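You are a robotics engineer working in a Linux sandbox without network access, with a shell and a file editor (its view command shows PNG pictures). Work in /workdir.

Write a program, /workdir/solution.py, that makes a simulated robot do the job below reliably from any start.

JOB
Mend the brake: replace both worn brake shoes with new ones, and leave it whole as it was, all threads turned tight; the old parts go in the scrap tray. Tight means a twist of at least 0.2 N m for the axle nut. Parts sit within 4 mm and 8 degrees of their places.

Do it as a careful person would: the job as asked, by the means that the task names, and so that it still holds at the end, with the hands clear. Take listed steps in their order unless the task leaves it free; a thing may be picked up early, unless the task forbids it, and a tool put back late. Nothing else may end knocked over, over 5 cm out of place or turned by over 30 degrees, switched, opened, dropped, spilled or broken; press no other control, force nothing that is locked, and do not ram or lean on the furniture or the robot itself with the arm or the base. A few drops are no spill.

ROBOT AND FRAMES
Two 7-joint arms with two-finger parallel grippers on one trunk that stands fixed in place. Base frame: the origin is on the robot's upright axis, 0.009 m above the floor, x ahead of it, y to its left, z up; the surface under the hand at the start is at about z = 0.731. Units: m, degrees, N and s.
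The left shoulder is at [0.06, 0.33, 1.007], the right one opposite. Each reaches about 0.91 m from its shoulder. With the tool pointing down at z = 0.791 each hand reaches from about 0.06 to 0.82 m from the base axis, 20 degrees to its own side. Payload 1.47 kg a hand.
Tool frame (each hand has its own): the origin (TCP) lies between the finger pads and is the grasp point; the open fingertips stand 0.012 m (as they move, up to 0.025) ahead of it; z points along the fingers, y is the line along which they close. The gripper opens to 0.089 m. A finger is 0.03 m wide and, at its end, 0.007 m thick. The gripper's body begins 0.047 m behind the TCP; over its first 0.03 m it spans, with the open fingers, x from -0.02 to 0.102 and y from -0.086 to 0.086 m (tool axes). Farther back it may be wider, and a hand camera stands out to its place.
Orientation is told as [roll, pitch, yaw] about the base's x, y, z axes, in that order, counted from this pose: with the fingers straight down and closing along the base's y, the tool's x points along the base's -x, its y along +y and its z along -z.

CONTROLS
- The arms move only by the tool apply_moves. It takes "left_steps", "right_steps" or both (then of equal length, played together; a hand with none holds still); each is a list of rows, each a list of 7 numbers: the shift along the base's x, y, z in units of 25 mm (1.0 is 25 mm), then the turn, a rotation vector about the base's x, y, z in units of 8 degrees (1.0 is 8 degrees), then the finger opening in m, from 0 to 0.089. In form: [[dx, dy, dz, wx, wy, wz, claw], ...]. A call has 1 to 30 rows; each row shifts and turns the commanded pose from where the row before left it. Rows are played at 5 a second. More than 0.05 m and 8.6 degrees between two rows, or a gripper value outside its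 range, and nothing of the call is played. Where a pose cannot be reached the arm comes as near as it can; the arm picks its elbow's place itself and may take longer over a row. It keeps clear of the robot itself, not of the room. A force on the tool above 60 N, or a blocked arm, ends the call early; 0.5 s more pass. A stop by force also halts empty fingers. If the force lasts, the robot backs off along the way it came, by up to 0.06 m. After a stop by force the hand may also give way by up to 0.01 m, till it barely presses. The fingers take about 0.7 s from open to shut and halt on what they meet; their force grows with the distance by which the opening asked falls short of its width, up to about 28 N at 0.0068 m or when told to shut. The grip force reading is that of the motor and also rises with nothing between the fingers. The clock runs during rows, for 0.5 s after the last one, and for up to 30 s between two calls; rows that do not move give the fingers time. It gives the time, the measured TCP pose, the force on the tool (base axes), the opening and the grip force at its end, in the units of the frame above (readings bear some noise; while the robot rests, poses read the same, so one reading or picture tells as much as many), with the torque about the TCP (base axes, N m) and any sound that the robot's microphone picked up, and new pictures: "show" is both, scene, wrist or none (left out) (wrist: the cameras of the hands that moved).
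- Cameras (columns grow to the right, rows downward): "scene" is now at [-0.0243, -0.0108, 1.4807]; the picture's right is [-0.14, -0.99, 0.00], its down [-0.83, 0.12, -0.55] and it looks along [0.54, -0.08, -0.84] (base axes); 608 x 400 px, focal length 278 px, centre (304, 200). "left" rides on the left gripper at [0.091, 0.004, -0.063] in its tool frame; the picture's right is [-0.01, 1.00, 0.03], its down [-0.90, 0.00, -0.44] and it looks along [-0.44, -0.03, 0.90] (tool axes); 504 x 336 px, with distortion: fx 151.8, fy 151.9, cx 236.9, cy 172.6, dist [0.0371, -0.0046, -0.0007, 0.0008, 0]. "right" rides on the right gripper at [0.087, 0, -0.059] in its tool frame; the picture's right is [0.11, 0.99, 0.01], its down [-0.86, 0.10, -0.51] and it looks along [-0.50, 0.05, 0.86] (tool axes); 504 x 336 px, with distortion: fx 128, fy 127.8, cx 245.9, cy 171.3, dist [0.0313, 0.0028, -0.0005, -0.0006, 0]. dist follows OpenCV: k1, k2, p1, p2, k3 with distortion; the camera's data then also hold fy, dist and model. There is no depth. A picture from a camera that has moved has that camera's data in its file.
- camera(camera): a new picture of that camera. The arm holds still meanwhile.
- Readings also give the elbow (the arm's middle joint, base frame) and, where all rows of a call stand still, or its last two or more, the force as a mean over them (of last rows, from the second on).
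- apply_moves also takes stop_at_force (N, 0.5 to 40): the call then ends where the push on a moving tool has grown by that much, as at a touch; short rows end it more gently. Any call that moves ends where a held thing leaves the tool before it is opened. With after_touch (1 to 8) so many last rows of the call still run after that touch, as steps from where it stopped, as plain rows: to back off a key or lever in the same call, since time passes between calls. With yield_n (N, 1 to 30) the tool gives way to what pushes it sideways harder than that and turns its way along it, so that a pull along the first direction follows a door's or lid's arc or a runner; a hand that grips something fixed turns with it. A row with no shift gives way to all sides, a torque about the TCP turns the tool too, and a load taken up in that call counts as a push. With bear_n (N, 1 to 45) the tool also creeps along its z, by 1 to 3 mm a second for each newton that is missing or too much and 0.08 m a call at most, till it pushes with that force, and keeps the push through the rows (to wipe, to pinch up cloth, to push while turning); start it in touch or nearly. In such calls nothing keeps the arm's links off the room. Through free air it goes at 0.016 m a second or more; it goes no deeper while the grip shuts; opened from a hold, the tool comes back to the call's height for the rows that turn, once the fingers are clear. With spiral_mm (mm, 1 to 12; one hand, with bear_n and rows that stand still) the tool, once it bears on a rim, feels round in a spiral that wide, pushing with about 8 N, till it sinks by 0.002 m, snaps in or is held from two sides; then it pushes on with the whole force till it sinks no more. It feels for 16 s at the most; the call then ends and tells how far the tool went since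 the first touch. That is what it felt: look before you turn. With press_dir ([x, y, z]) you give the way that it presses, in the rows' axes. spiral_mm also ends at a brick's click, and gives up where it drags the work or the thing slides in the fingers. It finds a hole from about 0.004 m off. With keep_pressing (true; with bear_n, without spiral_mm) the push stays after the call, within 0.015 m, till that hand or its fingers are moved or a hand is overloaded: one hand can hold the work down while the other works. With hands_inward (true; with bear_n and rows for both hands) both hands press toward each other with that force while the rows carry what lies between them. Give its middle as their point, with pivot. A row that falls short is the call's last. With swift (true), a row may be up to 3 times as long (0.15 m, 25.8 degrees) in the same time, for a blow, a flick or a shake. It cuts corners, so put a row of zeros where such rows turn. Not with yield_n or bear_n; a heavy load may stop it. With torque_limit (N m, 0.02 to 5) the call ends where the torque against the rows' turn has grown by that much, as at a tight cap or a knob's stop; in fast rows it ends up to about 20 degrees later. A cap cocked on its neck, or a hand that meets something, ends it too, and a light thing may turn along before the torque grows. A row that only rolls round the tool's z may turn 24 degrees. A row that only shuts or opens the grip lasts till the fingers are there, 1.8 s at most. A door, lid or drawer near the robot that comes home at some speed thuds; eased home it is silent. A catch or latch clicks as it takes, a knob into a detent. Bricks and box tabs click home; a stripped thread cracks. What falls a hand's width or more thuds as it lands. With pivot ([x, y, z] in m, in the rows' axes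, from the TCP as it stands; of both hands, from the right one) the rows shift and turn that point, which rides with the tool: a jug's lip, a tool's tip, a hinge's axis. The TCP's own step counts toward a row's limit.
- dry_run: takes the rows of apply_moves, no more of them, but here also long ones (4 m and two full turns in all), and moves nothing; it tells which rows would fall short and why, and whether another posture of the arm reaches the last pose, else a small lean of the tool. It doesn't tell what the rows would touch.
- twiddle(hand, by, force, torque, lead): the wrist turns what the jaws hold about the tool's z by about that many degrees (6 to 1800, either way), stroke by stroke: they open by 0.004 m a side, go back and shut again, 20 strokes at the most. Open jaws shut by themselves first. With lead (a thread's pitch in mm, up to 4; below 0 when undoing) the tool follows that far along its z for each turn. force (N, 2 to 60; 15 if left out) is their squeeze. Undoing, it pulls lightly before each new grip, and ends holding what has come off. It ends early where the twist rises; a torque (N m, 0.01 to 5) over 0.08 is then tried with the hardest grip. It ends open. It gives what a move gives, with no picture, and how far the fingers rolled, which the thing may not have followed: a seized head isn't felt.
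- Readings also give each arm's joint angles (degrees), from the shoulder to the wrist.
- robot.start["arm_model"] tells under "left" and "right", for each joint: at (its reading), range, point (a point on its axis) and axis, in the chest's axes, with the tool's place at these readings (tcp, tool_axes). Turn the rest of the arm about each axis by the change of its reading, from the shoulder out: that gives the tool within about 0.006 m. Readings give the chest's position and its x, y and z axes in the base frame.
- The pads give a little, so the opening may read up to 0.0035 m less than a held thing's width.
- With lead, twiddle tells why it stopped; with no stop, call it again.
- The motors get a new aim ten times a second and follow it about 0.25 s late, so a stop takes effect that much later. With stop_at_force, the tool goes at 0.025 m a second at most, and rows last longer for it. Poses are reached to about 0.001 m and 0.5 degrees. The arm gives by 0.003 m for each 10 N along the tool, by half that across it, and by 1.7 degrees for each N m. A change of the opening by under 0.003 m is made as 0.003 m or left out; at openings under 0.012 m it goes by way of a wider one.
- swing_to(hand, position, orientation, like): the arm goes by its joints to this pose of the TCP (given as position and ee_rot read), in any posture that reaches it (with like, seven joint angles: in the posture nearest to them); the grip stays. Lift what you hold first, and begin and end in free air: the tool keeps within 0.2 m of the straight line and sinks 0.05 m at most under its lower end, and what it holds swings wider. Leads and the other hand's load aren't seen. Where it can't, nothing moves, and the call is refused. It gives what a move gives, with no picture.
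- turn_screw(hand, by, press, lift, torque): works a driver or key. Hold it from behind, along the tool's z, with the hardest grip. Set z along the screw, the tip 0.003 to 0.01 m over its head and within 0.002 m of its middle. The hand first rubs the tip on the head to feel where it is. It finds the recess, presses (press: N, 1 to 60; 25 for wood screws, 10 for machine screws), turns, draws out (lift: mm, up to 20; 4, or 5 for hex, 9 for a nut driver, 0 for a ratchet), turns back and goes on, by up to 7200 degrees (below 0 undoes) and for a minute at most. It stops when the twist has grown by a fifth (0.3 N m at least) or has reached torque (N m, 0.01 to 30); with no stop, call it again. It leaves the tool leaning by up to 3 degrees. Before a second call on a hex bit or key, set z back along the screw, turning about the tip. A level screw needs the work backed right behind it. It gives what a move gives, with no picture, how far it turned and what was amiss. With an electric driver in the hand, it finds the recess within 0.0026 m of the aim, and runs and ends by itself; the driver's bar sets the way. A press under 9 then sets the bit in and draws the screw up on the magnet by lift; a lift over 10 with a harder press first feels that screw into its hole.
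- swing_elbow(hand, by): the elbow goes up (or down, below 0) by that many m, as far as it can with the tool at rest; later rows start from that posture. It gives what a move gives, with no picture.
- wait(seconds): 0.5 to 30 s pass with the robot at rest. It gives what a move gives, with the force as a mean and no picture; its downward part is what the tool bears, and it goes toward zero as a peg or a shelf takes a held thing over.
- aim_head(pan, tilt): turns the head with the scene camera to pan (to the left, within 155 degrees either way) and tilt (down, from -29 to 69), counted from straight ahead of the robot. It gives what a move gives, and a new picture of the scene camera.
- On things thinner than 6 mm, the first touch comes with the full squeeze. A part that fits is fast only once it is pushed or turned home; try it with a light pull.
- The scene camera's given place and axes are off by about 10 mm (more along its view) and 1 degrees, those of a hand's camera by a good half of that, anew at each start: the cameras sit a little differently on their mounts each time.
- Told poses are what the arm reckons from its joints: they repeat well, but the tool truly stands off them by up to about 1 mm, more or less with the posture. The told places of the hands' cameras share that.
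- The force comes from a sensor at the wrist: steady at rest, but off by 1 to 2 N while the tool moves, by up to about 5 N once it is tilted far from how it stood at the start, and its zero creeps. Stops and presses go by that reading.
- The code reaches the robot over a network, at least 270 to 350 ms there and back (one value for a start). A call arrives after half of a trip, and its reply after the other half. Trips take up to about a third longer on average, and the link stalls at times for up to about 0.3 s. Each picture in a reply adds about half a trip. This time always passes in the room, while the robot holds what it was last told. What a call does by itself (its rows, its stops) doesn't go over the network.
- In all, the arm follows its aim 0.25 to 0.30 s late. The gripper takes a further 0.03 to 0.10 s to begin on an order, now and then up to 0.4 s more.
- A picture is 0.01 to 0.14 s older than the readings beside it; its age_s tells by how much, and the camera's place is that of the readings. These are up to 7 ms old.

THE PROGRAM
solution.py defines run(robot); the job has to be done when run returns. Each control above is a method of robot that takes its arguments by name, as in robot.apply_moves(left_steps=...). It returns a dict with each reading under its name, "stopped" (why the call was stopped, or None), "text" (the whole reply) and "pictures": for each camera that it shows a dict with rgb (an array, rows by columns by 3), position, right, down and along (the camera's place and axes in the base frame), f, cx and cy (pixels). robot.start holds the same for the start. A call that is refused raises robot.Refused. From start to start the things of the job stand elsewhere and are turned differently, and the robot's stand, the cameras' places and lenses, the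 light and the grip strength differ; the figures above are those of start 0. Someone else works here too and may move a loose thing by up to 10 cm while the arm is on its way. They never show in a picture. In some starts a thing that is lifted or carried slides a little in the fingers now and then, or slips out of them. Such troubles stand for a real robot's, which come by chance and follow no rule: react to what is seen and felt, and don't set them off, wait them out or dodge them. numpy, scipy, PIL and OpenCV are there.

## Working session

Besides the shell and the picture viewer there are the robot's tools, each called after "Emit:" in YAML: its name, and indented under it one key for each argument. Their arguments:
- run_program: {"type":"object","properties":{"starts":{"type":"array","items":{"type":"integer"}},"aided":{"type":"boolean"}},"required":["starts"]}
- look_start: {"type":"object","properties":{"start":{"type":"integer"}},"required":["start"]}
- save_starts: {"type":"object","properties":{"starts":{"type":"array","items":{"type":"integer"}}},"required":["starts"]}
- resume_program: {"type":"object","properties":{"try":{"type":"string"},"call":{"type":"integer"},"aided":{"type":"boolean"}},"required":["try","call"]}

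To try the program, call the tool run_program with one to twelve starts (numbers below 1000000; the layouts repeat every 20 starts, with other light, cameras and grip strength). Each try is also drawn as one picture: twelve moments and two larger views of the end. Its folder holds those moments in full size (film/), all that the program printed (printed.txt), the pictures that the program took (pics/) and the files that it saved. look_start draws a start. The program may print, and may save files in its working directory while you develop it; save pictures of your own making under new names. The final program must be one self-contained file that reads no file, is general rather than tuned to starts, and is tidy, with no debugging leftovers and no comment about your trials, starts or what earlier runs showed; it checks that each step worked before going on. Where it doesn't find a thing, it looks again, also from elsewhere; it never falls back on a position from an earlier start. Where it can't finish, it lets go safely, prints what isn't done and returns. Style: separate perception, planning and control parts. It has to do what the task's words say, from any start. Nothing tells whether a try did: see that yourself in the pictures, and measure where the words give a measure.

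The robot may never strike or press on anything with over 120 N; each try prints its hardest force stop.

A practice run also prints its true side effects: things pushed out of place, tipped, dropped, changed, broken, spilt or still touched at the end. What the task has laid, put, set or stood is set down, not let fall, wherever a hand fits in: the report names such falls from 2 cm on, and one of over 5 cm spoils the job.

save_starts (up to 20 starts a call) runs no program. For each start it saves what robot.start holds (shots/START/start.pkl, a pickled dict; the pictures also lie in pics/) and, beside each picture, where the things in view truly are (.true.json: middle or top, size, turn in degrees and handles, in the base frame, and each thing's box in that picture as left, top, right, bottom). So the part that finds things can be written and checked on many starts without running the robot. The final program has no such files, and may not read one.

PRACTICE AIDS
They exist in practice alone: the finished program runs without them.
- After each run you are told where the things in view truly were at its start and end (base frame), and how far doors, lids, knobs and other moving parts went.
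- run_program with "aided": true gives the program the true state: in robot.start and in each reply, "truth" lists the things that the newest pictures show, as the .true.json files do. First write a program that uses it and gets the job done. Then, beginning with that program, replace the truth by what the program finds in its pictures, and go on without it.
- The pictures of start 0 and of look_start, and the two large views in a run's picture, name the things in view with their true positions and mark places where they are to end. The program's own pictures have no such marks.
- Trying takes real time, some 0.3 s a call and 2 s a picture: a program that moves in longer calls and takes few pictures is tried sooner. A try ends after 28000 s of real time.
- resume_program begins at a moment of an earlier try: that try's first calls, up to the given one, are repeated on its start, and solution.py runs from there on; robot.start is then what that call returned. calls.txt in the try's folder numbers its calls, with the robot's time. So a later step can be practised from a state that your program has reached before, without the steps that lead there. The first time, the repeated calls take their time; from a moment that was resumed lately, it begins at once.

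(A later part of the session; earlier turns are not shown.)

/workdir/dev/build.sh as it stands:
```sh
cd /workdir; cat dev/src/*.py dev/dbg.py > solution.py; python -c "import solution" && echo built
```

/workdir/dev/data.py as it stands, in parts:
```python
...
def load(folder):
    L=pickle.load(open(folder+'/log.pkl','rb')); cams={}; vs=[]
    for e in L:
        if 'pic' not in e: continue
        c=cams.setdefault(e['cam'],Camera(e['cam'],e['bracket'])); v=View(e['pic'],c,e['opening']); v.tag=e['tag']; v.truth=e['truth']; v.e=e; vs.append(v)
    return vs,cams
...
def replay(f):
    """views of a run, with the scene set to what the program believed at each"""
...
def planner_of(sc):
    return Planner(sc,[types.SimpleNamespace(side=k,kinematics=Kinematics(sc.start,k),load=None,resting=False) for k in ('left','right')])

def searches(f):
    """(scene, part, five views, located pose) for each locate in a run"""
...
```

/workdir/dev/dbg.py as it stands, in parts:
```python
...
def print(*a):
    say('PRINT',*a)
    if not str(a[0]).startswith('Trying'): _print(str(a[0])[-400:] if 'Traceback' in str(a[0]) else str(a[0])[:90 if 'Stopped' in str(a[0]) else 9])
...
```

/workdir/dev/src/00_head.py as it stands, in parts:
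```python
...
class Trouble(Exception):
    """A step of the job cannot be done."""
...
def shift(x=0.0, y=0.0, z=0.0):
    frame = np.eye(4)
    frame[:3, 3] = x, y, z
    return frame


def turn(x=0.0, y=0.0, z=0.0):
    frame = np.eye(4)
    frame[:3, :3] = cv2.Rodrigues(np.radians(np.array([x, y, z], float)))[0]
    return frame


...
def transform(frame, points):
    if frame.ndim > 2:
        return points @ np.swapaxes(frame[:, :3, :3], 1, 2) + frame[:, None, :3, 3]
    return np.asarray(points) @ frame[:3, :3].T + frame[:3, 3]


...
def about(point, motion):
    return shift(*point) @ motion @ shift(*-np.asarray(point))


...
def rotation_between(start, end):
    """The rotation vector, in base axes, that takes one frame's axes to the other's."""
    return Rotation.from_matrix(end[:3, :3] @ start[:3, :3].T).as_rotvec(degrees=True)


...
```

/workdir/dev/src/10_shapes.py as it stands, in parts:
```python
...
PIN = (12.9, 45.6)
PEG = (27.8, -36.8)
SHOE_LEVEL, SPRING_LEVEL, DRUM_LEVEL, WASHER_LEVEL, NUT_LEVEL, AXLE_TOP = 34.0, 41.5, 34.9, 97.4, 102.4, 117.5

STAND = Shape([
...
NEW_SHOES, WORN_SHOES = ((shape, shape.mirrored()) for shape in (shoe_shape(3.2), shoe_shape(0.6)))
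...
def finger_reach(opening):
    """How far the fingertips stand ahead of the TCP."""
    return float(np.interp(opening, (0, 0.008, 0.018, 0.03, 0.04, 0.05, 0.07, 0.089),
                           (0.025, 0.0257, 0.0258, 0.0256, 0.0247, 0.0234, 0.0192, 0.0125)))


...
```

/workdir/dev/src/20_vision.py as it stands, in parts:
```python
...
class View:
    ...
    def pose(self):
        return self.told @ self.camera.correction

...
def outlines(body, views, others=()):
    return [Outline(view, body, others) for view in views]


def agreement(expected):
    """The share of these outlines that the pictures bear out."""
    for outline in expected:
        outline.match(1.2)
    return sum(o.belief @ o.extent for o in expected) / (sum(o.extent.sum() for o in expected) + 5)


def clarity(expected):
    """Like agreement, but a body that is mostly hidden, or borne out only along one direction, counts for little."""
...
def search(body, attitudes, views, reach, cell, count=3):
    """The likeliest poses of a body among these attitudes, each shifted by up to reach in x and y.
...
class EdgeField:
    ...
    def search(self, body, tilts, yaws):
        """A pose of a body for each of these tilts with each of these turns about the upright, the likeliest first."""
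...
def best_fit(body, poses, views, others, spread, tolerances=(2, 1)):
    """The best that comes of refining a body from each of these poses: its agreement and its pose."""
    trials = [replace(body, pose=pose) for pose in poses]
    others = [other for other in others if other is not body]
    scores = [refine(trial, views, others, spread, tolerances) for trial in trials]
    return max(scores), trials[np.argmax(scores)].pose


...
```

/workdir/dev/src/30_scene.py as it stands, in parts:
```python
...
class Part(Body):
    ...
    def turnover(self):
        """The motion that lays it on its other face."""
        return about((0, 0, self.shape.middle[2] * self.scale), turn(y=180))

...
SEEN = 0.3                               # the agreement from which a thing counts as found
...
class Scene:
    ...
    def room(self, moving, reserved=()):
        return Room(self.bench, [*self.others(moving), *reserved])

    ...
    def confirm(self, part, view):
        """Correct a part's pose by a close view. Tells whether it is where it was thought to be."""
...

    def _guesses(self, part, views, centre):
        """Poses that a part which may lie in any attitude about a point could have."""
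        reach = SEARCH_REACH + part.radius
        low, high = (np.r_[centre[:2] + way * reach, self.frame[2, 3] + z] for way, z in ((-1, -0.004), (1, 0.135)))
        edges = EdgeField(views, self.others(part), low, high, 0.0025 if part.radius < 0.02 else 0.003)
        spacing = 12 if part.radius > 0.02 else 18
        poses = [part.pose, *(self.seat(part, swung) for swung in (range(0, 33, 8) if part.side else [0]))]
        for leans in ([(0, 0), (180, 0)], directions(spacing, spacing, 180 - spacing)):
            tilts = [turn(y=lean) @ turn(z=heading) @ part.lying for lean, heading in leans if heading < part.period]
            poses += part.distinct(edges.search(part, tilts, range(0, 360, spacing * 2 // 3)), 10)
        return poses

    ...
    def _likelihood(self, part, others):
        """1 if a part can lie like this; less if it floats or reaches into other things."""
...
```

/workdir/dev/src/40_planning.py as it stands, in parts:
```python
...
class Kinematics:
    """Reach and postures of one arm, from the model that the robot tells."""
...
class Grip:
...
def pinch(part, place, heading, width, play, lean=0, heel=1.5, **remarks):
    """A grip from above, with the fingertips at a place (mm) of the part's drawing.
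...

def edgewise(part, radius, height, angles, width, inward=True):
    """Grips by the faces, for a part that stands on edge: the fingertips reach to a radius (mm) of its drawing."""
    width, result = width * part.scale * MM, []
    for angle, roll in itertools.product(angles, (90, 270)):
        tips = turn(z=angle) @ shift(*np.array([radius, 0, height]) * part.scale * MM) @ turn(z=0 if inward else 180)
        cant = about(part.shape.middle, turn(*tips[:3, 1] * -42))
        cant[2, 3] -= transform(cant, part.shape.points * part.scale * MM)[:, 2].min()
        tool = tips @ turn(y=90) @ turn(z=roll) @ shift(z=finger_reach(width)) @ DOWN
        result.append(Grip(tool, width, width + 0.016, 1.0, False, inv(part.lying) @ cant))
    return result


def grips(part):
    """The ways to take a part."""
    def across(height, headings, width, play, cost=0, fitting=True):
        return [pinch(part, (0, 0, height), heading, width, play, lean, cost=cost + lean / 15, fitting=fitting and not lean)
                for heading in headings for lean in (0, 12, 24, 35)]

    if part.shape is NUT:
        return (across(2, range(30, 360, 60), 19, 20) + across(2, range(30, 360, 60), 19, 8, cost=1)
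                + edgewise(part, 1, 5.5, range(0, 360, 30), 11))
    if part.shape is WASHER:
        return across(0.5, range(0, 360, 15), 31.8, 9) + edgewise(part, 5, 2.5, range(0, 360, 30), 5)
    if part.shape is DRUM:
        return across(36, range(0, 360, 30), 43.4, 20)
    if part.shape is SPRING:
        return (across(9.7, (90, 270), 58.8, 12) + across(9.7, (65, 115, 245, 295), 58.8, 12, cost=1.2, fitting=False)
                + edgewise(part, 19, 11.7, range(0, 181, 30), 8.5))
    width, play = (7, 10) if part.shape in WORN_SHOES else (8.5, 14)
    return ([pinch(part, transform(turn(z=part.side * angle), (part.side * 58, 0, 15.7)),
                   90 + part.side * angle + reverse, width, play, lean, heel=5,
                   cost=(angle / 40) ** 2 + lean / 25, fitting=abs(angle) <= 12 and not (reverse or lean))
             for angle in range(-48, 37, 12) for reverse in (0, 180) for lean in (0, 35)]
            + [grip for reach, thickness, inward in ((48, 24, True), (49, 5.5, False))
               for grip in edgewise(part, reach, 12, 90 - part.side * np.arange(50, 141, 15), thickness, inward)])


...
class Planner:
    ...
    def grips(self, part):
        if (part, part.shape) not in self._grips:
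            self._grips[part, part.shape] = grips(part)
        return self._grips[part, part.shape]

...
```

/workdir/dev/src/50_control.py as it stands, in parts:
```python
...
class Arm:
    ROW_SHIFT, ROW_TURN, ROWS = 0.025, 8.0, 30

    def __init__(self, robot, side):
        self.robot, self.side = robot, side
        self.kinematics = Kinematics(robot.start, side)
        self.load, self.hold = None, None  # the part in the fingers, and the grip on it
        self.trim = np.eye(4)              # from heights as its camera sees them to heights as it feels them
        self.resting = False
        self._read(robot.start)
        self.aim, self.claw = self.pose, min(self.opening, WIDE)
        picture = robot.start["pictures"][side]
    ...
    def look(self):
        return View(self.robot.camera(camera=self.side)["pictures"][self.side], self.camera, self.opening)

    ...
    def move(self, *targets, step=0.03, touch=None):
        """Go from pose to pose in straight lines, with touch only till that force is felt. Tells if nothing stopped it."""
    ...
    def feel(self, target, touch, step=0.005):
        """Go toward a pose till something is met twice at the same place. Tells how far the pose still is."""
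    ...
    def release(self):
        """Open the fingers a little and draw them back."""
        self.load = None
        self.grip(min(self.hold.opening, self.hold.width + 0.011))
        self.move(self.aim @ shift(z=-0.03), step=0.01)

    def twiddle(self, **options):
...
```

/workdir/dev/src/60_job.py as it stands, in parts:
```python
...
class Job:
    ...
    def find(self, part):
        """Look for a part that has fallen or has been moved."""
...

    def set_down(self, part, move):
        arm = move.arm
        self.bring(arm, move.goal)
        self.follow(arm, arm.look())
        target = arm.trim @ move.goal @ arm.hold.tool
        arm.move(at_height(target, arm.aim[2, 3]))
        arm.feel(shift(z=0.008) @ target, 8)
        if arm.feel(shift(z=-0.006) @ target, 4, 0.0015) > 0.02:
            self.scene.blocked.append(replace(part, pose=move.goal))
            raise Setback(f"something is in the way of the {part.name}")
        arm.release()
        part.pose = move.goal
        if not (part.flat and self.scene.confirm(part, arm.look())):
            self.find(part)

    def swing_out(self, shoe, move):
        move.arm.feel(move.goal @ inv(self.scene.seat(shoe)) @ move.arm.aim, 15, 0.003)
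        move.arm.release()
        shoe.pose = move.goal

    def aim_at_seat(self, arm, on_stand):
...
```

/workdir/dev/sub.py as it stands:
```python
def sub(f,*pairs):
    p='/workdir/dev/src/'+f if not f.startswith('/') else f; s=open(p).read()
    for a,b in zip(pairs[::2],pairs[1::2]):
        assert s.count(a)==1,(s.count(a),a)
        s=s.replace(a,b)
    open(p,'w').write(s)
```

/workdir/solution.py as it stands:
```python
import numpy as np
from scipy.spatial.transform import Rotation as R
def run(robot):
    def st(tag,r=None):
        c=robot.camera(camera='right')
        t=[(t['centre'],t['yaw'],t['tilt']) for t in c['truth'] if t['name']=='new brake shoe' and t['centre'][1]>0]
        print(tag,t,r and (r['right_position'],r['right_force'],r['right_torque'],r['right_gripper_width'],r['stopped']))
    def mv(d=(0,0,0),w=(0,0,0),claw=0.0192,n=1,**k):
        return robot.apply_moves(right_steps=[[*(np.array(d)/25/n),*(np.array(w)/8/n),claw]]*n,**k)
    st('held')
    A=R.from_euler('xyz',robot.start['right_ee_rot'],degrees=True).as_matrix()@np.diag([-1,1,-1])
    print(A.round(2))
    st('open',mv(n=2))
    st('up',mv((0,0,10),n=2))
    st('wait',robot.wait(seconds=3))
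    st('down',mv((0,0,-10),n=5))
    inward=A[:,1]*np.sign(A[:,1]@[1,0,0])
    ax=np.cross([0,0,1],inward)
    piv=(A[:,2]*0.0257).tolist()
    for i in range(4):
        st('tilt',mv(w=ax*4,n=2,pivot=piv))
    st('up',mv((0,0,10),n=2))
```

View /workdir/dev/m.png

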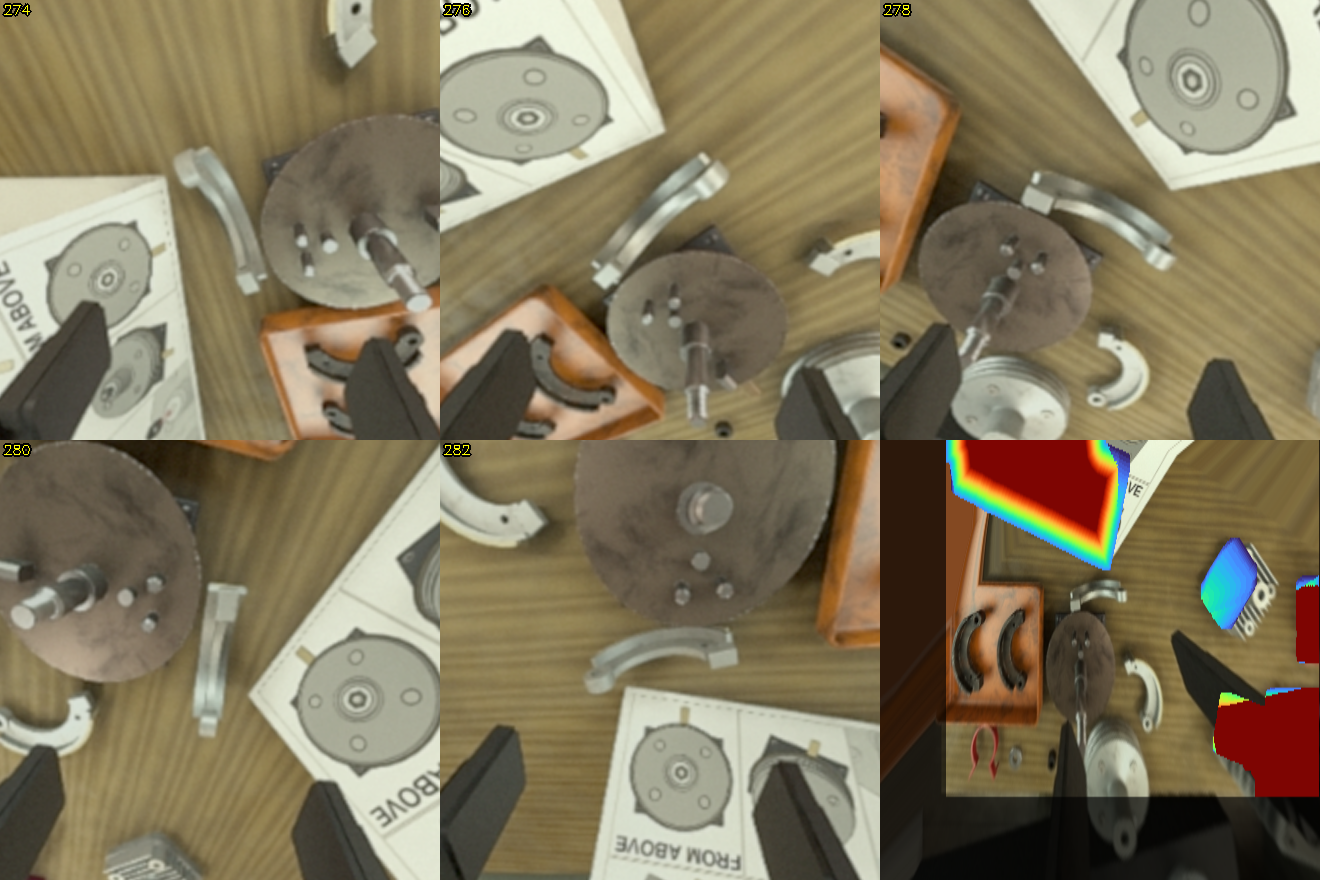

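```bash
cd /workdir/dev && python3 - <<'E'
from sub import sub
sub('40_planning.py',
'''def edgewise(part, radius, height, angles, width, inward=True):
    """Grips by the faces, for a part that stands on edge: the fingertips reach to a radius (mm) of its drawing."""
    width, result = width * part.scale * MM, []
    for angle, roll in itertools.product(angles, (90, 270)):
        tips = turn(z=angle) @ shift(*np.array([radius, 0, height]) * part.scale * MM) @ turn(z=0 if inward else 180)
        cant = about(part.shape.middle, turn(*tips[:3, 1] * -42))
        cant[2, 3] -= transform(cant, part.shape.points * part.scale * MM)[:, 2].min()
        tool = tips @ turn(y=90) @ turn(z=roll) @ shift(z=finger_reach(width)) @ DOWN
        result.append(Grip(tool, width, width + 0.016, 1.0, False, inv(part.lying) @ cant))
    return result
''','''def canted(part, rotation):
    """The motion that takes a part from lying flat to resting on its lowest point, tilted by a rotation vector."""
    cant = about(part.shape.middle, turn(*rotation))
    cant[2, 3] -= transform(cant, part.shape.points * part.scale * MM)[:, 2].min()
    return inv(part.lying) @ cant


def edgewise(part, centre, radius, angles, width):
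    """Grips by the faces, for a part that stands on edge: the fingertips stop a radius (mm) short of a centre."""
    width, result = width * part.scale * MM, []
    for angle, roll in itertools.product(angles, (90, 270)):
        tips = shift(*np.array(centre) * part.scale * MM) @ turn(z=angle) @ shift(radius * part.scale * MM)
        tool = tips @ turn(y=90) @ turn(z=roll) @ shift(z=finger_reach(width)) @ DOWN
        result.append(Grip(tool, width, width + 0.016, 1.0, False, canted(part, tips[:3, 1] * -42)))
    return result


def overturning(part, place, heading, width, play, tilt):
    """A grip for a part that lies on the wrong face: the hand leans far back, and lets go leaning forward."""
    grip = pinch(part, place, heading, width, play, lean=55, heel=-2, fitting=False)
    closing = grip.tool[:3, 1]
    half_turn = about((0, 0, WAIST * part.scale * MM), turn(*closing * 180))
    return replace(grip, tool=half_turn @ grip.tool, cant=canted(part, closing * tilt))
''',
'''+ edgewise(part, 1, 5.5, range(0, 360, 30), 11))''','''+ edgewise(part, (0, 0, 5.5), 1, range(0, 360, 30), 11))''',
'''edgewise(part, 5, 2.5, range(0, 360, 30), 5)''','''edgewise(part, (0, 0, 2.5), 5, range(0, 360, 30), 5)''',
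'''                + edgewise(part, 19, 11.7, range(0, 181, 30), 8.5))
    width, play = (7, 10) if part.shape in WORN_SHOES else (8.5, 14)
    return ([pinch(part, transform(turn(z=part.side * angle), (part.side * 58, 0, 15.7)),
                   90 + part.side * angle + reverse, width, play, lean, heel=5,
                   cost=(angle / 40) ** 2 + lean / 25, fitting=abs(angle) <= 12 and not (reverse or lean))
             for angle in range(-48, 37, 12) for reverse in (0, 180) for lean in (0, 35)]
            + [grip for reach, thickness, inward in ((48, 24, True), (49, 5.5, False))
               for grip in edgewise(part, reach, 12, 90 - part.side * np.arange(50, 141, 15), thickness, inward)])
''','''                + edgewise(part, (0, 0, WAIST), 19, range(0, 181, 30), 8.5)
                + [overturning(part, (0, 0, 9.7), heading, 58.8, 12, 72) for heading in (90, 270)])
    return shoe_grips(part)


def shoe_grips(shoe):
    def rim(angle, reverse):
        place = transform(turn(z=shoe.side * angle), (shoe.side * 58, 0, 15.7))
        width, play = (7, 10) if shoe.shape in WORN_SHOES else (8.5, 14)
        return shoe, place, 90 + shoe.side * angle + reverse, width, play

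    def faces(x, y, radius, angles, thickness):
        return edgewise(shoe, (shoe.side * x, y, WAIST), radius, 90 + shoe.side * (np.array(angles) - 90), thickness)

    return [*(pinch(*rim(angle, reverse), lean, heel=5, cost=(angle / 40) ** 2 + lean / 25,
                    fitting=abs(angle) <= 12 and not (reverse or lean))
              for angle in range(-48, 37, 12) for reverse in (0, 180) for lean in (0, 35)),
            *faces(0, 0, 48, range(-50, 41, 15), 24), *faces(0, 0, -47, range(130, 221, 15), 5.5),
            *faces(*PIN, -3, range(120, 221, 20), 12.3), *faces(13, -41, 0, range(180, 241, 20), 12.3),
            overturning(*rim(-55, 0), 85), overturning(*rim(45, 180), 85)]
''')
sub('10_shapes.py','''PEG = (27.8, -36.8)
''','''PEG = (27.8, -36.8)
WAIST = 12.0  # the height of the middle of a shoe's rim, and of the spring's bow
''')
sub('30_scene.py','''    def _guesses(self, part, views, centre):''','''    def clinging(self, part, view, grip):
        """The finger (1 or -1) on which a part that was let go has come away with the hand; 0 if it has stayed."""
        def score(pose):
            return best_fit(part, [pose], [view], self.bodies, (1.5, 1.5, 1, 2, 2, 2), (3, 1.5))[0]

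        scores = {side: score(view.tool @ shift(y=side * (view.opening - grip.width) / 2) @ inv(grip.tool))
                  for side in (1, -1)}
        scores[0] = 1.2 * max(SEEN, score(part.pose))
        return max(scores, key=scores.get)

    def _guesses(self, part, views, centre):''')
sub('50_control.py','''        self.move(self.aim @ shift(z=-0.03), step=0.01)
''','''        self.move(self.aim @ shift(z=-self.DRAW), step=0.01)

    def tip_off(self, lean):
        """Set down again what clings to an open finger, and tip the finger off it."""
        drawn = self.aim
        self.feel(drawn @ shift(z=self.DRAW), 4, 0.003)
        self.move(self.aim @ about((0, 0, finger_reach(self.opening)), turn(x=lean)), touch=6)
        self.move(shift(z=self.DRAW) @ self.aim, drawn, step=0.01)
''','''    ROW_SHIFT, ROW_TURN, ROWS = 0.025, 8.0, 30
''','''    ROW_SHIFT, ROW_TURN, ROWS = 0.025, 8.0, 30
    DRAW = 0.03  # how far the fingers are drawn back from what they let go
''')
sub('60_job.py','''    def set_down(self, part, move):''','''    def let_go(self, arm, part, pose):
        """Leave a part in a pose. Tells whether it is seen to lie there."""
        arm.release()
        part.pose = pose
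        for lean in (15, -15, 22, -22):
            view = arm.look()
            finger = self.scene.clinging(part, view, arm.hold)
            if not finger:
                return part.flat and self.scene.confirm(part, view)
            arm.tip_off(finger * lean)
        return False

    def set_down(self, part, move):''',
'''        arm.release()
        part.pose = move.goal
        if not (part.flat and self.scene.confirm(part, arm.look())):
            self.find(part)
''','''        if not self.let_go(arm, part, move.goal):
            self.find(part)
''',
'''        move.arm.release()
        shoe.pose = move.goal
''','''        self.let_go(move.arm, shoe, move.goal)
''',
'''        arm.release()
        part.pose = goal
        if not scene.confirm(part, arm.look()):
''','''        if not self.let_go(arm, part, goal):
''')
E
cat > v8.py <<'E'
from data import *
for S,v in replay('/workdir/runs/031_start51'): pass
p=S.new_shoes[0]; p.pose=pickle.load(open('cache/p51.pkl','rb'))
P=planner_of(S); room=S.room(p)
for q in (S.spring,*S.new_shoes):
    for g in grips(q)[-2:]:
        E=q.lying@g.cant; T=E@g.tool
        print(q.name,'start z',(q.turnover@g.tool)[:3,2],'end z',T[:3,2],'x',T[:3,0],'hand low',transform(E,g.hand)[:,2].min()*1000,transform(q.turnover,g.hand)[:,2].min()*1000,'middle',transform(E,q.shape.middle)[2]*1000, E[2,:3])
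t=time.time(); m=P.fitting(p); print(m.cost,m.arm.side,m.grip.width,m.stopover,(p.pose@m.grip.tool)[:3,2],transform(inv(S.frame),(m.goal@m.grip.tool)[:3,3]),time.time()-t)
E
python3 v8.py
```

```text
return spring start z [ 0.   -0.82 -0.57] end z [-0.  -0.8 -0.6] x [ 0.   0.6 -0.8] hand low -21.51479987949285 1.6921756641094676 middle 34.431042352085484 [0.   0.95 0.31]
return spring start z [-0.    0.82 -0.57] end z [ 0.   0.8 -0.6] x [-0.  -0.6 -0.8] hand low -32.481042237019906 1.6921756641094712 middle 32.21451994447383 [-0.   -0.95  0.31]
new right shoe start z [ 0.67 -0.47 -0.57] end z [-0.53 -0.37 -0.77] x [ 0.63  0.44 -0.64] hand low -1.883579320911849 15.62773995677575 middle 53.51963145986703 [0.82 0.57 0.09]
new right shoe start z [ 0.58  0.58 -0.57] end z [-0.45  0.45 -0.77] x [ 0.54 -0.54 -0.64] hand low 4.509567419921242 15.627739956775772 middle 56.01038287642513 [ 0.7  -0.7   0.09]
new left shoe start z [-0.67 -0.47 -0.57] end z [ 0.53 -0.37 -0.77] x [-0.63  0.44 -0.64] hand low -3.4902261545013067 15.627739956775779 middle 51.91298462627773 [-0.82  0.57  0.09]
new left shoe start z [-0.58  0.58 -0.57] end z [ 0.45  0.45 -0.77] x [-0.54 -0.54 -0.64] hand low 4.702200350007852 15.627739956775764 middle 56.20301580651163 [-0.7  -0.7   0.09]
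3.4877644492544766 right 0.012243388628556815 True [-0.03 -0.36 -0.93] [ 0.25 -0.05  0.07] 0.925739049911499
```

```bash
cd /workdir/dev && python3 - <<'E'
from sub import sub
sub('40_planning.py','def overturning(part, place, heading, width, play, tilt):','def overturning(part, place, heading, width, play):',
'''the hand leans far back, and lets go leaning forward."""''','''the hand leans far back, then stands the part on edge."""''',
'lean=55, heel=-2','lean=57, heel=-2','closing * tilt','closing * 85','58.8, 12, 72)','58.8, 12)',
'overturning(*rim(-55, 0), 85), overturning(*rim(45, 180), 85)]','overturning(*rim(-55, 180)), overturning(*rim(45, 0))]')
E
python3 v8.py; cd ..; bash dev/build.sh; cat >> solution.py <<'E'
_sv=Job.survey
def _s(self):
    _sv(self); a,b=self.scene.new_shoes
    a.pose,b.pose=b.pose@b.turnover,a.pose@a.turnover
Job.survey=_s
_fit=Job.fit
def _f(self,part):
    if part is self.scene.spring: part.pose=part.pose@inv(part.lying)@about((0,0,0.008),turn(y=180))
    _fit(self,part)
    if part is self.scene.spring: raise Trouble('end of test')
Job.fit=_f
E
```

```text
return spring start z [ 0.   -0.84 -0.54] end z [-0.   -0.62 -0.79] x [ 0.    0.79 -0.62] hand low 12.049189042958368 1.6921756641094676 middle 34.17295696871364 [0.   1.   0.09]
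return spring start z [-0.    0.84 -0.54] end z [ 0.    0.62 -0.79] x [-0.   -0.79 -0.62] hand low 2.3282686317921826 1.6921756641094712 middle 33.61702777999152 [-0.   -1.    0.09]
new right shoe start z [-0.69  0.48 -0.54] end z [ 0.5   0.35 -0.79] x [-0.65 -0.45 -0.62] hand low 37.56471999923103 15.627739956775779 middle 35.77922552098076 [-0.82 -0.57  0.09]
new right shoe start z [-0.59 -0.59 -0.54] end z [ 0.44 -0.44 -0.79] x [-0.56  0.56 -0.62] hand low 37.59932773471421 15.627739956775757 middle 39.71622858073913 [-0.7   0.7   0.09]
new left shoe start z [ 0.69  0.48 -0.54] end z [-0.5   0.35 -0.79] x [ 0.65 -0.45 -0.62] hand low 37.478825344257906 15.627739956775772 middle 35.69333086600775 [ 0.82 -0.57  0.09]
new left shoe start z [ 0.59 -0.59 -0.54] end z [-0.44 -0.44 -0.79] x [ 0.56  0.56 -0.62] hand low 36.1331128478382 15.627739956775782 middle 38.25001369386309 [0.7  0.7  0.09]
3.4877644492544766 right 0.012243388628556815 True [-0.03 -0.36 -0.93] [ 0.25 -0.05  0.07] 0.8544464111328125
built
```

Emit:
run_program:
  starts: [39,46,47]
  aided: true

```text
start 39: the program ran to its end; ended at 2196 s after 756 calls; force stops 0; side effects: none; picture: runs/033_start39/film.png
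truly, at the start (base frame, m): new brake shoe middle [0.605, -0.21, 0.756], turned 179.0 degrees; new brake shoe middle [0.439, -0.125, 0.756], turned -74.0 degrees; ribbed alloy drum middle [0.531, 0.028, 0.807], turned -86.0 degrees; axle washer middle [0.531, 0.028, 0.839], turned -86.0 degrees; axle nut middle [0.531, 0.028, 0.848], turned -96.0 degrees; scrap top [0.485, 0.238, 0.749], turned -69.0 degrees; scrap tray middle [0.485, 0.238, 0.759], turned -69.0 degrees; brake leaflet middle [0.76, 0.067, 0.88], turned -88.0 degrees; cylinder barrel middle [0.494, -0.367, 0.784], turned -69.0 degrees
truly, at the end (base frame, m): new brake shoe middle [0.528, 0.058, 0.788], turned 94.0 degrees; new brake shoe middle [0.533, -0.001, 0.788], turned -86.0 degrees; horseshoe return spring middle [0.43, -0.123, 0.777], turned -115.0 degrees; ribbed alloy drum middle [0.357, 0.077, 0.774], turned -86.0 degrees; axle washer middle [0.489, -0.225, 0.747], turned -86.0 degrees; axle nut middle [0.58, -0.097, 0.75], turned -96.0 degrees; worn brake shoe middle [0.499, 0.2, 0.76], turned -69.0 degrees; worn brake shoe middle [0.473, 0.276, 0.76], turned -73.0 degrees; scrap top [0.486, 0.238, 0.749], turned -69.0 degrees; head washer middle [0.431, -0.477, 0.776], turned -86.0 degrees; head washer middle [0.435, -0.525, 0.776], turned -86.0 degrees; head washer middle [0.438, -0.573, 0.776], turned -86.0 degrees; dowel pin middle [0.481, -0.474, 0.769], turned -86.0 degrees; dowel pin middle [0.485, -0.522, 0.769], turned -86.0 degrees; spark plug middle [0.488, -0.569, 0.787], turned -86.0 degrees; cylinder barrel middle [0.494, -0.367, 0.784], turned -69.0 degrees
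[499 1510s] SETBACK the fingers did not close on the return spring
Stopped: the return spring could not be moved. Not done: fit the spring; fit the drum; fit

start 46: the program ran to its end; ended at 1482 s after 497 calls; force stops 0; side effects: none; picture: runs/033_start46/film.png
truly, at the start (base frame, m): new brake shoe middle [0.547, -0.081, 0.761], turned 25.0 degrees; new brake shoe middle [0.429, 0.016, 0.761], turned -70.0 degrees; ribbed alloy drum middle [0.498, 0.147, 0.814], turned -79.0 degrees; axle washer middle [0.498, 0.147, 0.846], turned -79.0 degrees; axle nut middle [0.498, 0.147, 0.856], turned 37.0 degrees; scrap top [0.468, 0.346, 0.753], turned -94.0 degrees; scrap tray middle [0.468, 0.346, 0.763], turned -94.0 degrees; cylinder barrel middle [0.472, -0.208, 0.788], turned -62.0 degrees
truly, at the end (base frame, m): new brake shoe middle [0.491, 0.177, 0.793], turned 101.0 degrees; new brake shoe middle [0.503, 0.117, 0.793], turned -79.0 degrees; horseshoe return spring middle [0.493, 0.145, 0.797], turned -79.0 degrees; ribbed alloy drum middle [0.32, 0.173, 0.78], turned -78.0 degrees; axle washer middle [0.384, -0.091, 0.752], turned -79.0 degrees; axle nut middle [0.574, 0.03, 0.755], turned 38.0 degrees; worn brake shoe middle [0.471, 0.395, 0.765], turned -93.0 degrees; worn brake shoe middle [0.465, 0.296, 0.765], turned 85.0 degrees; scrap top [0.468, 0.346, 0.753], turned -94.0 degrees; head washer middle [0.481, -0.461, 0.781], turned -79.0 degrees; head washer middle [0.472, -0.414, 0.781], turned -79.0 degrees; head washer middle [0.462, -0.367, 0.781], turned -79.0 degrees; spark plug middle [0.53, -0.451, 0.792], turned -79.0 degrees; scrap tray middle [0.468, 0.346, 0.763], turned -94.0 degrees; reed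 valve middle [0.549, -0.545, 0.771], turned -79.0 degrees
[456 1373s] SETBACK the right arm did not get where it was sent
Stopped: end of test. Not done: fit the spring; fit the drum; fit the washer; fit and tigh

start 47: the program ran to its end; ended at 1369 s after 497 calls; force stops 1, the hardest at 82 N; side effects: none; picture: runs/033_start47/film.png
truly, at the start (base frame, m): new brake shoe middle [0.592, -0.2, 0.743], turned -106.0 degrees; new brake shoe middle [0.467, -0.095, 0.743], turned -89.0 degrees; ribbed alloy drum middle [0.564, 0.056, 0.796], turned -103.0 degrees; axle washer middle [0.564, 0.056, 0.829], turned -103.0 degrees; axle nut middle [0.564, 0.056, 0.84], turned 119.0 degrees; scrap top [0.586, 0.255, 0.735], turned -91.0 degrees; cylinder barrel middle [0.372, -0.247, 0.769], turned -56.0 degrees; scrap tray middle [0.586, 0.255, 0.746], turned -91.0 degrees
truly, at the end (base frame, m): new brake shoe middle [0.57, 0.086, 0.776], turned 78.0 degrees; new brake shoe middle [0.557, 0.026, 0.776], turned -103.0 degrees; horseshoe return spring middle [0.481, -0.222, 0.735], turned -73.0 degrees; ribbed alloy drum middle [0.383, 0.025, 0.762], turned -103.0 degrees; axle washer middle [0.584, -0.081, 0.734], turned -94.0 degrees; axle nut middle [0.424, 0.16, 0.736], turned -62.0 degrees; worn brake shoe middle [0.578, 0.295, 0.747], turned 94.0 degrees; worn brake shoe middle [0.61, 0.231, 0.747], turned 91.0 degrees; scrap top [0.586, 0.255, 0.735], turned -91.0 degrees; head washer middle [0.302, -0.493, 0.763], turned -103.0 degrees; spark plug middle [0.351, -0.504, 0.774], turned -103.0 degrees; head washer middle [0.312, -0.446, 0.763], turned -103.0 degrees; head washer middle [0.323, -0.4, 0.763], turned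 -103.0 degrees; reed valve middle [0.33, -0.598, 0.753], turned -103.0 degrees; cylinder barrel middle [0.372, -0.247, 0.769], turned -56.0 degrees; cylinder head middle [0.536, -0.383, 0.753], turned -97.0 degrees
[90 336s] SETBACK the washer slipped out of the fingers
[243 669s] SETBACK the left arm did not get where it was sent
[349 962s] SETBACK the new right shoe slipped out of the fingers
Stopped: no hand has the reach and the room to move the return spring. Not done: fit the s
```

```bash
cd /workdir && for s in 39 46 47; do echo == $s; sed -n '/fitting/,$p' runs/033_start$s/trace.txt | grep -E "fitting|locate|SETBACK|SOUND|limit|REFUSED|set_down|reach|blocked" | sed 's/moved .*err/err/' | cut -c1-150 | head -48; done
```

```text
== 39
[218 669s] fitting == new right shoe right cost 2.3 STOPOVER [ 462.3 -132.   812.2] (1.1s)
[237 713s] feel set_down new right shoe short -2.0 (0.0s)
[252 736s] locate new right shoe True ag [0.51, 0.51] err [ 0.8  0.4 -0.4] yaw -94/98.0 tilt 90/90 (37.8s)
[252 736s] fitting == new right shoe right cost 2.7 STOPOVER [420.  -50.2 810.4] (1.4s)
[267 796s] feel set_down new right shoe short -1.2 (0.0s)
[282 821s] locate new right shoe True ag [0.56, 0.57] err [ 0.8 -0.7 -0.2] yaw -124/-125.0 tilt 0/0 (36.4s)
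[282 821s] fitting == new right shoe left cost 0.4  [550.2 -35.6 817.3] (0.4s)
[311 916s] fitting == new left shoe right cost 20.3 STOPOVER [400.1 -84.9 810.8] (1.0s)
[332 974s] feel set_down new left shoe short 0.5 (0.0s)
[347 997s] locate new left shoe False ag [0.6, 0.73] err [21.8  1.8  7.7] yaw 20/6.0 tilt 85/90 (32.8s)
[357 1046s] locate new left shoe True ag [0.53, 0.53] err [-0.2  0.1 -1. ] yaw 56/6.0 tilt 90/90 (30.1s)
[367 1095s] locate new left shoe True ag [0.53, 0.63] err [-0.2  0.4 -1.4] yaw 35/6.0 tilt 90/90 (32.5s)
[367 1095s] fitting == new left shoe left cost 2.8 STOPOVER [441.1 -98.5 779.2] (1.2s)
[386 1164s] feel set_down new left shoe short -1.0 (0.0s)
[403 1192s] locate new left shoe True ag [0.54, 0.54] err [-1.2  0.5 -0.2] yaw 86/-93.0 tilt 0/180 (29.7s)
[403 1192s] fitting == new left shoe left cost 0.5  [540.5  94.7 817.1] (0.3s)
[435 1302s] fitting == return spring right cost 2.1 STOPOVER [ 413.7 -110.   778.9] (0.9s)
[455 1352s] feel set_down return spring short 0.3 (0.0s)
[470 1376s] locate return spring False ag [0.51, 0.51] err [ 27.7 -23.2  24.6] yaw -116/51.0 tilt 85/180 (24.2s)
[480 1420s] locate return spring True ag [0.53, 0.53] err [0.7 0.2 0.1] yaw 51/51.0 tilt 180/180 (25.8s)
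[490 1464s] locate return spring True ag [0.51, 0.51] err [ 8.5 -3.2  0.2] yaw -102/51.0 tilt 180/180 (22.6s)
[490 1464s] fitting == return spring right cost 2.1 STOPOVER [ 435.4 -122.6  788.2] (0.7s)
[499 1510s] SETBACK the fingers did not close on the return spring
[513 1532s] locate return spring True ag [0.52, 0.52] err [0.7 0.3 0.1] yaw 64/64.0 tilt 180/180 (19.6s)
[513 1532s] fitting == return spring right cost 2.2 STOPOVER [ 413.7 -109.9  778.9] (0.9s)
[529 1593s] feel set_down return spring short 0.7 (0.0s)
[544 1617s] locate return spring True ag [0.67, 0.7] err [ 1.   0.8 -1.5] yaw -116/-116.0 tilt 90/90 (25.4s)
[544 1617s] fitting == return spring right cost 1.4 STOPOVER [ 423.7 -109.1  778.9] (0.8s)
[559 1672s] feel set_down return spring short 0.1 (0.0s)
[574 1696s] locate return spring True ag [0.53, 0.69] err [ 0.4  0.3 -1.1] yaw -116/-116.0 tilt 90/90 (22.6s)
[574 1696s] fitting == return spring right cost 1.4 STOPOVER [ 413.7 -109.8  778.9] (0.8s)
[589 1748s] feel set_down return spring short 0.0 (0.0s)
[604 1772s] locate return spring True ag [0.52, 0.69] err [ 0.6  0.2 -1.6] yaw -115/-115.0 tilt 90/90 (21.7s)
[604 1772s] fitting == return spring right cost 1.4 STOPOVER [ 413.5 -110.2  778.9] (0.8s)
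[620 1824s] feel set_down return spring short 0.2 (0.0s)
[635 1848s] locate return spring True ag [0.65, 0.69] err [ 0.6  0.8 -1.5] yaw -115/-114.0 tilt 90/90 (26.5s)
[635 1848s] fitting == return spring right cost 1.4 STOPOVER [ 413.5 -110.3  778.9] (0.9s)
[650 1904s] feel set_down return spring short 0.0 (0.0s)
[665 1929s] locate return spring True ag [0.68, 0.74] err [ 0.4  0.5 -1.2] yaw -115/-115.0 tilt 90/90 (22.0s)
[665 1929s] fitting == return spring right cost 1.4 STOPOVER [ 413.6 -110.1  778.9] (0.9s)
[680 1981s] feel set_down return spring short -0.1 (0.0s)
[695 2005s] locate return spring True ag [0.52, 0.52] err [ 0.7  0.8 -1.1] yaw -114/-114.0 tilt 90/90 (23.0s)
[695 2005s] fitting == return spring right cost 1.4 STOPOVER [ 413.5 -110.4  778.9] (0.7s)
[710 2057s] feel set_down return spring short -0.2 (0.0s)
[725 2081s] locate return spring True ag [0.53, 0.77] err [ 0.7  0.4 -1.2] yaw -116/-116.0 tilt 90/90 (29.5s)
[725 2081s] fitting == return spring right cost 1.4 STOPOVER [ 413.7 -109.9  778.9] (1.0s)
[740 2140s] feel set_down return spring short 0.2 (0.0s)
[755 2164s] locate return spring True ag [0.67, 0.7] err [ 0.6  0.4 -1.5] yaw -115/-115.0 tilt 90/90 (28.4s)
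== 46
[215 626s] fitting == new right shoe left cost 2.3 STOPOVER [447.3 -13.  818.6] (1.1s)
[232 665s] feel set_down new right shoe short -1.3 (0.0s)
[247 688s] locate new right shoe False ag [0.47, 0.47] err [-2.4  8.5 10. ] yaw -90/100.0 tilt 85/90 (39.4s)
[257 736s] locate new right shoe True ag [0.49, 0.49] err [-0.3 -0.3 -0.6] yaw -67/100.0 tilt 90/90 (41.3s)
[267 785s] locate new right shoe True ag [0.49, 0.49] err [-0.3 -0.6 -0.5] yaw -62/100.0 tilt 90/90 (39.3s)
[267 785s] fitting == new right shoe left cost 2.8 STOPOVER [399.8  68.  816.5] (1.1s)
[283 848s] feel set_down new right shoe short -2.1 (0.0s)
[298 870s] locate new right shoe True ag [0.5, 0.5] err [-0.5 -1.4  0.1] yaw -112/-113.0 tilt 0/0 (34.8s)
[298 870s] fitting == new right shoe left cost 0.4  [525.9  84.7 823.4] (0.3s)
[325 960s] fitting == new left shoe right cost 2.3 STOPOVER [400.   -3.  817.2] (1.3s)
[345 1007s] feel set_down new left shoe short 2.0 (0.0s)
[360 1030s] locate new left shoe False ag [0.64, 0.65] err [13.5  8.7  8.6] yaw 46/32.0 tilt 85/90 (28.5s)
[370 1077s] locate new left shoe False ag [0.45, 0.45] err [13.5  8.7  8.6] yaw 46/32.0 tilt 85/90 (28.7s)
[382 1125s] locate new left shoe True ag [0.51, 0.51] err [-2.2  0.4 -0.5] yaw 61/32.0 tilt 90/90 (29.8s)
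[392 1174s] locate new left shoe True ag [0.71, 0.73] err [-1.8  0.2 -1.2] yaw 41/32.0 tilt 90/90 (26.3s)
[392 1174s] fitting == new left shoe left cost 2.7 STOPOVER [409.9 -14.4 806.8] (1.2s)
[407 1235s] feel set_down new left shoe short -0.2 (0.0s)
[422 1258s] locate new left shoe True ag [0.53, 0.62] err [ 0.8 -0.4 -0.1] yaw -155/25.0 tilt 0/180 (34.1s)
[422 1258s] fitting == new left shoe left cost 0.5  [486.8 215.1 823.3] (0.4s)
[450 1358s] fitting == return spring right cost 2.2 STOPOVER [483.4 -35.1 784.4] (1.0s)
[455 1369s]    REFUSED swing_to it found no way there; nothing moved {'position': [0.297, 0.353, 0.92], 'orientation': [-0.083, 56.998, -168.43], 'lik
[456 1373s] SETBACK the right arm did not get where it was sent
[472 1399s] locate return spring True ag [0.46, 0.46] err [ 0.1 -0.5 -0.6] yaw -78/-78.0 tilt 7/7 (25.0s)
[472 1399s] fitting == return spring left cost 0.7  [497.2 148.  821. ] (0.3s)
== 47
[241 663s] fitting == new right shoe left cost 2.3 STOPOVER [507.6 -82.9 801.3] (1.1s)
[243 669s]    swing_to l STOP the force on the tool passed its limit at 82 N (the readings are from after the stop) [538.8  50.8 859.7] [0.3, 0.9, 1.1
[243 669s] SETBACK the left arm did not get where it was sent
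[260 698s] locate new right shoe True ag [0.54, 0.54] err [-1.3 -0.4 -0.1] yaw -90/-89.0 tilt 180/180 (38.0s)
[260 698s] fitting == new right shoe left cost 2.4 STOPOVER [453.5 -61.5 801.3] (0.9s)
[282 775s] feel set_down new right shoe short -6.0 (0.0s)
[299 804s] locate new right shoe True ag [0.52, 0.52] err [ 1.  -0.1 -1.4] yaw -51/149.0 tilt 90/90 (39.7s)
[299 804s] fitting == new right shoe left cost 2.7 STOPOVER [ 413.4 -106.1  789.2] (1.2s)
[317 870s] feel set_down new right shoe short -1.3 (0.0s)
[334 900s] locate new right shoe True ag [0.54, 0.54] err [ 1.1  0.9 -0.1] yaw -38/-39.0 tilt 0/0 (33.2s)
[334 900s] fitting == new right shoe left cost 0.3  [563.4 -13.4 806. ] (0.4s)
[349 962s] SETBACK the new right shoe slipped out of the fingers
[366 991s] locate new right shoe True ag [0.54, 0.54] err [ 1.7  0.3 -0.2] yaw -53/-54.0 tilt 0/0 (35.9s)
[366 991s] fitting == new right shoe left cost 0.4  [551.5 -13.1 806. ] (0.4s)
[397 1091s] fitting == new left shoe left cost 2.4 STOPOVER [457.6 -69.8 801.2] (0.7s)
[416 1142s] feel set_down new left shoe short -2.7 (0.0s)
[433 1171s] locate new left shoe True ag [0.6, 0.65] err [ 0.7 -0.3 -0.8] yaw 120/109.0 tilt 90/90 (32.7s)
[433 1171s] fitting == new left shoe right cost 2.8 STOPOVER [ 520.3 -138.5  787.3] (0.9s)
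[449 1234s] feel set_down new left shoe short -1.1 (0.0s)
[464 1258s] locate new left shoe True ag [0.58, 0.58] err [ 0.9  1.  -0. ] yaw -72/109.0 tilt 0/180 (30.7s)
[464 1258s] fitting == new left shoe left cost 0.4  [581.9 123.9 805.7] (0.4s)
[494 1362s] PRINT Stopped: no hand has the reach and the room to move the return spring. Not done: fit the spring; fit the drum; fit the washer; fit a
```

```bash
cd /workdir/dev && cat par.sh d2.py; cat > v8.py <<'E'
from data import *
import sys
k=int(sys.argv[1])
f,want=[('/workdir/runs/033_start39',(347,470,490)),('/workdir/runs/033_start46',(247,360,370))][k]
cases=[(v[-1].e['n'],got.pose.copy()) for S,p,v,got in searches(f)]
for i,(S,p,vs,got) in enumerate(searches(f)):
    n=vs[-1].e['n']
    if n not in want: continue
    true=replace(p,pose=dict(cases)[{347:367,470:480,490:480,247:267,360:392,370:392}[n]])
    others=S.others(p); centre=np.mean([v.tool[:3,3] for v in vs],0)
    def ev(pose):
        t=replace(p,pose=best_fit(p,[pose],vs,others,(3,3,3,6,6,6),(3,1.5))[1]); return clarity(outlines(t,vs,others)),S._likelihood(t,others),norm(t.middle-true.middle)*1000,norm(rotation_between(t.pose,true.pose))
    print(n,p.name,'true:',np.array(ev(true.pose)),'per view',np.array([agreement(outlines(true,[v],others)) for v in vs]), [ [ (t['centre'],t['yaw']) for t in v.truth if norm(t['centre']-true.middle)<0.03] for v in vs[::2]])
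    G=S._guesses(p,vs,centre)
    d=[(norm(replace(p,pose=g).middle-true.middle)*1000,norm(rotation_between(g,true.pose))) for g in G]
    for j,g in enumerate(G):
        if d[j][0]<25: print('   ',j,np.array(d[j]),np.array(ev(g)))
E
bash par.sh v8.py
```

```text
export OMP_NUM_THREADS=1; python $1 0 > /tmp/a0 2>&1 & python $1 1 > /tmp/a1 2>&1; wait; cat /tmp/a0 /tmp/a1
python -c "
import cv2,numpy as np
try: cv2.imwrite('/workdir/dev/m.png',np.hstack([cv2.imread(f'/tmp/m{i}.png') for i in (0,1)]))
except Exception: pass"
# features of the dumped candidates
from data import *
import os
exec(open('dbg.py').read().split('def say')[0])
def centre_of(part): return transform(part.placing,{'washer':(0,0,2.5),'axle nut':(0,0,5.5),'drum':(0,0,31.2),'return spring':(0,-4.7,8)}.get(part.name) or (part.side*(32 if 'new' in part.name else 30.7),0,12))
def cases(sel=lambda d:True):
    D=[pickle.load(open(x,'rb')) for x in sorted(glob.glob('cache/loc/*.pkl'))]; D=[d for d in D if sel(d)]
    for f in sorted({d['f'] for d in D}):
        for S,p,views,got in searches(f):
            for d in D:
                if d['f']==f and d['n']==views[-1].e['n']:
                    q=[q for q in S.parts if q.name==d['name']][0]; keep=p.pose,p.shape,q.pose,q.shape
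                    if q is not p: p.pose,p.shape=got.pose,got.shape
                    T=[t for v in views for t in v.truth or [] if t['name']==(TRUE.get(q.name) or TRUE[q.name.split()[0]])]
                    sib=[s for s in S.parts if s is not q and s.name[:4]==q.name[:4]]
                    T=[t for t in T if not any(norm(centre_of(s)-t['centre'])<0.006 for s in sib)]
                    yield d,S,q,views,(T[-1] if T else None)
                    q.pose,q.shape=keep[2:]; p.pose,p.shape=keep[:2]
Traceback (most recent call last):
  File "/workdir/dev/v8.py", line 13, in <module>
    print(n,p.name,'true:',np.array(ev(true.pose)),'per view',np.array([agreement(outlines(true,[v],others)) for v in vs]), [ [ (t['centre'],t['yaw']) for t in v.truth if norm(t['centre']-true.middle)<0.03] for v in vs[::2]])
                                                                                                                                                                                ~^^^^^^^^^^
KeyError: 'centre'
Traceback (most recent call last):
  File "/workdir/dev/v8.py", line 13, in <module>
    print(n,p.name,'true:',np.array(ev(true.pose)),'per view',np.array([agreement(outlines(true,[v],others)) for v in vs]), [ [ (t['centre'],t['yaw']) for t in v.truth if norm(t['centre']-true.middle)<0.03] for v in vs[::2]])
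                                                                                                                                                                                ~^^^^^^^^^^
KeyError: 'centre'
```

```bash
cd /workdir/dev && cat > v9.py <<'E'
from data import *
def fk(K,j):
    moved=np.eye(4)
    for axis,point,angle in zip(K.axes,K.points,j-K.readings): moved=moved@shift(*point)@turn(*axis*angle)@shift(*-point)
    return moved@K.tool
res=[]
for f in sorted(glob.glob('/workdir/runs/03[13]_start*')):
    last=pickle.load(open(f+'/log.pkl','rb'))[-1]; K={k[0]:Kinematics(last['start'],k) for k in ('left','right')}; J={}
    for l in open(f+'/moves.txt'):
        w=l.split(); 
        if len(w)<4: continue
        j=np.array(re.search(r'J \[(.*?)\]',l).group(1).split(),float); s=w[3]
        if w[2]=='swing_to' and s in J:
            P=[fk(K[s],J[s]+(j-J[s])*t) for t in np.linspace(0,1,15)]
            z=np.array([transform(p,(0,0,0.025))[2] for p in P])
            res.append((round((z.min()-last['frame'][2,3])*1000),round((min(z[0],z[-1])-z.min())*1000),f[-11:],w[0],w[1],J[s],j))
        J[s]=j
res.sort(key=lambda r:r[0])
for r in res[:14]: print(*r)
print(len(res),np.percentile([r[1] for r in res],(50,90,99,100)))
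E
python3 v9.py; grep -E "^24[1-4] " /workdir/runs/033_start47/moves.txt | cut -c1-220
```

```text
35 106 033_start39 460 send/travel/swing [-59.  35. 115. 143. -72.  74. -60.] [ 26.  -4.   4. 131.   0.  54. 140.]
46 104 033_start39 534 send/travel/swing [-60.  30. 117. 143. -71.  72. -57.] [ 26.  -5.   4. 131.   0.  53. 140.]
97 12 033_start47 243 send/travel/swing [ 38.  16. -40. 113.  14.  56.  -4.] [ 48.  16. -12. 140.  18. -17.  -8.]
121 16 033_start46 350 send/travel/swing [ 27.  21.  39. 106. -44.  86. -48.] [ 37.  10.   3. 114.   0.  57. 141.]
124 16 033_start47 454 send/travel/swing [-20.  12.  22. 125.  56.  59. -35.] [ 22.   5.   6. 123.   0.  53. 140.]
125 20 033_start46 412 send/travel/swing [ 79.  16. -13. 114. -45.  72.  38.] [  39.   15.    2.  106.    0.   59. -140.]
126 17 033_start39 491 send/travel/swing [  39.   -6.   -4.  133.   -1.   53. -140.] [ 55. -14.   5. 155. -78.  53. 131.]
126 25 033_start39 514 send/travel/swing [  35.   -6.   -2.  132.    0.   53. -140.] [ 41.   0.  24. 139. -66.  66. 134.]
133 17 033_start39 503 send/travel/swing [ 56. -16.   4. 156. -79.  53. 131.] [ 36.  -6.  -2. 132.   0.  53. 140.]
133 14 033_start46 288 send/travel/swing [ 21.  -5.  -8. 139.  57.  61. -35.] [  33.    4.    8.  120.   -1.   56. -139.]
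134 4 031_start28 235 send/travel/swing [  -2.   44.   25.   66.  -17.   74. -132.] [  10.   47.    1.   58.    0.   76. -105.]
135 3 031_start28 190 send/travel/swing [ 40.  39.  -4.  78. -37.  55.  89.] [  28.   51.    0.   51.    0.   79. -144.]
135 4 031_start38 248 send/travel/swing [ 39.  48. -27.  61.  20.  74.   0.] [21. 52.  0. 51.  0. 78. -5.]
135 7 033_start39 605 send/travel/swing [  30.   -4.    0.  131.    0.   53. -140.] [ 46.  -4.   4. 135. -42.  58. -83.]
1333 [  0.   0.   7. 106.]
242 rise/move/_play apply_moves l rows 4 aim [575.1 320.5 901.3] pos [574.7 320.1 901.5] rot [1.2, 0.0, -175.6] J [ 38  16 -40 113  14  56  -4] F [0.3, 0.4, 0.1] w 0.0165 | left joints allow a turn about the tool's z of:
243 send/travel/swing swing_to l rows 0 aim [400.5 -79.9 901.3] pos [538.8  50.8 859.7] rot [-1.4, 41.4, 153.8] J [ 48  16 -12 140  18 -17  -8] F [0.3, 0.9, 1.1] w 0.0172 | stops so far: 1, the hardest at 82 N stopped (l
244 release/grip/_play apply_moves l rows 2 aim [538.8  50.8 859.7] pos [541.4  53.3 858.9] rot [-1.5, 41.2, 153.8] J [ 47  16 -12 140  17 -17  -8] F [-1.7, -0.8, 1.3] w 0.0176 | left joints allow a turn about the tool's
```

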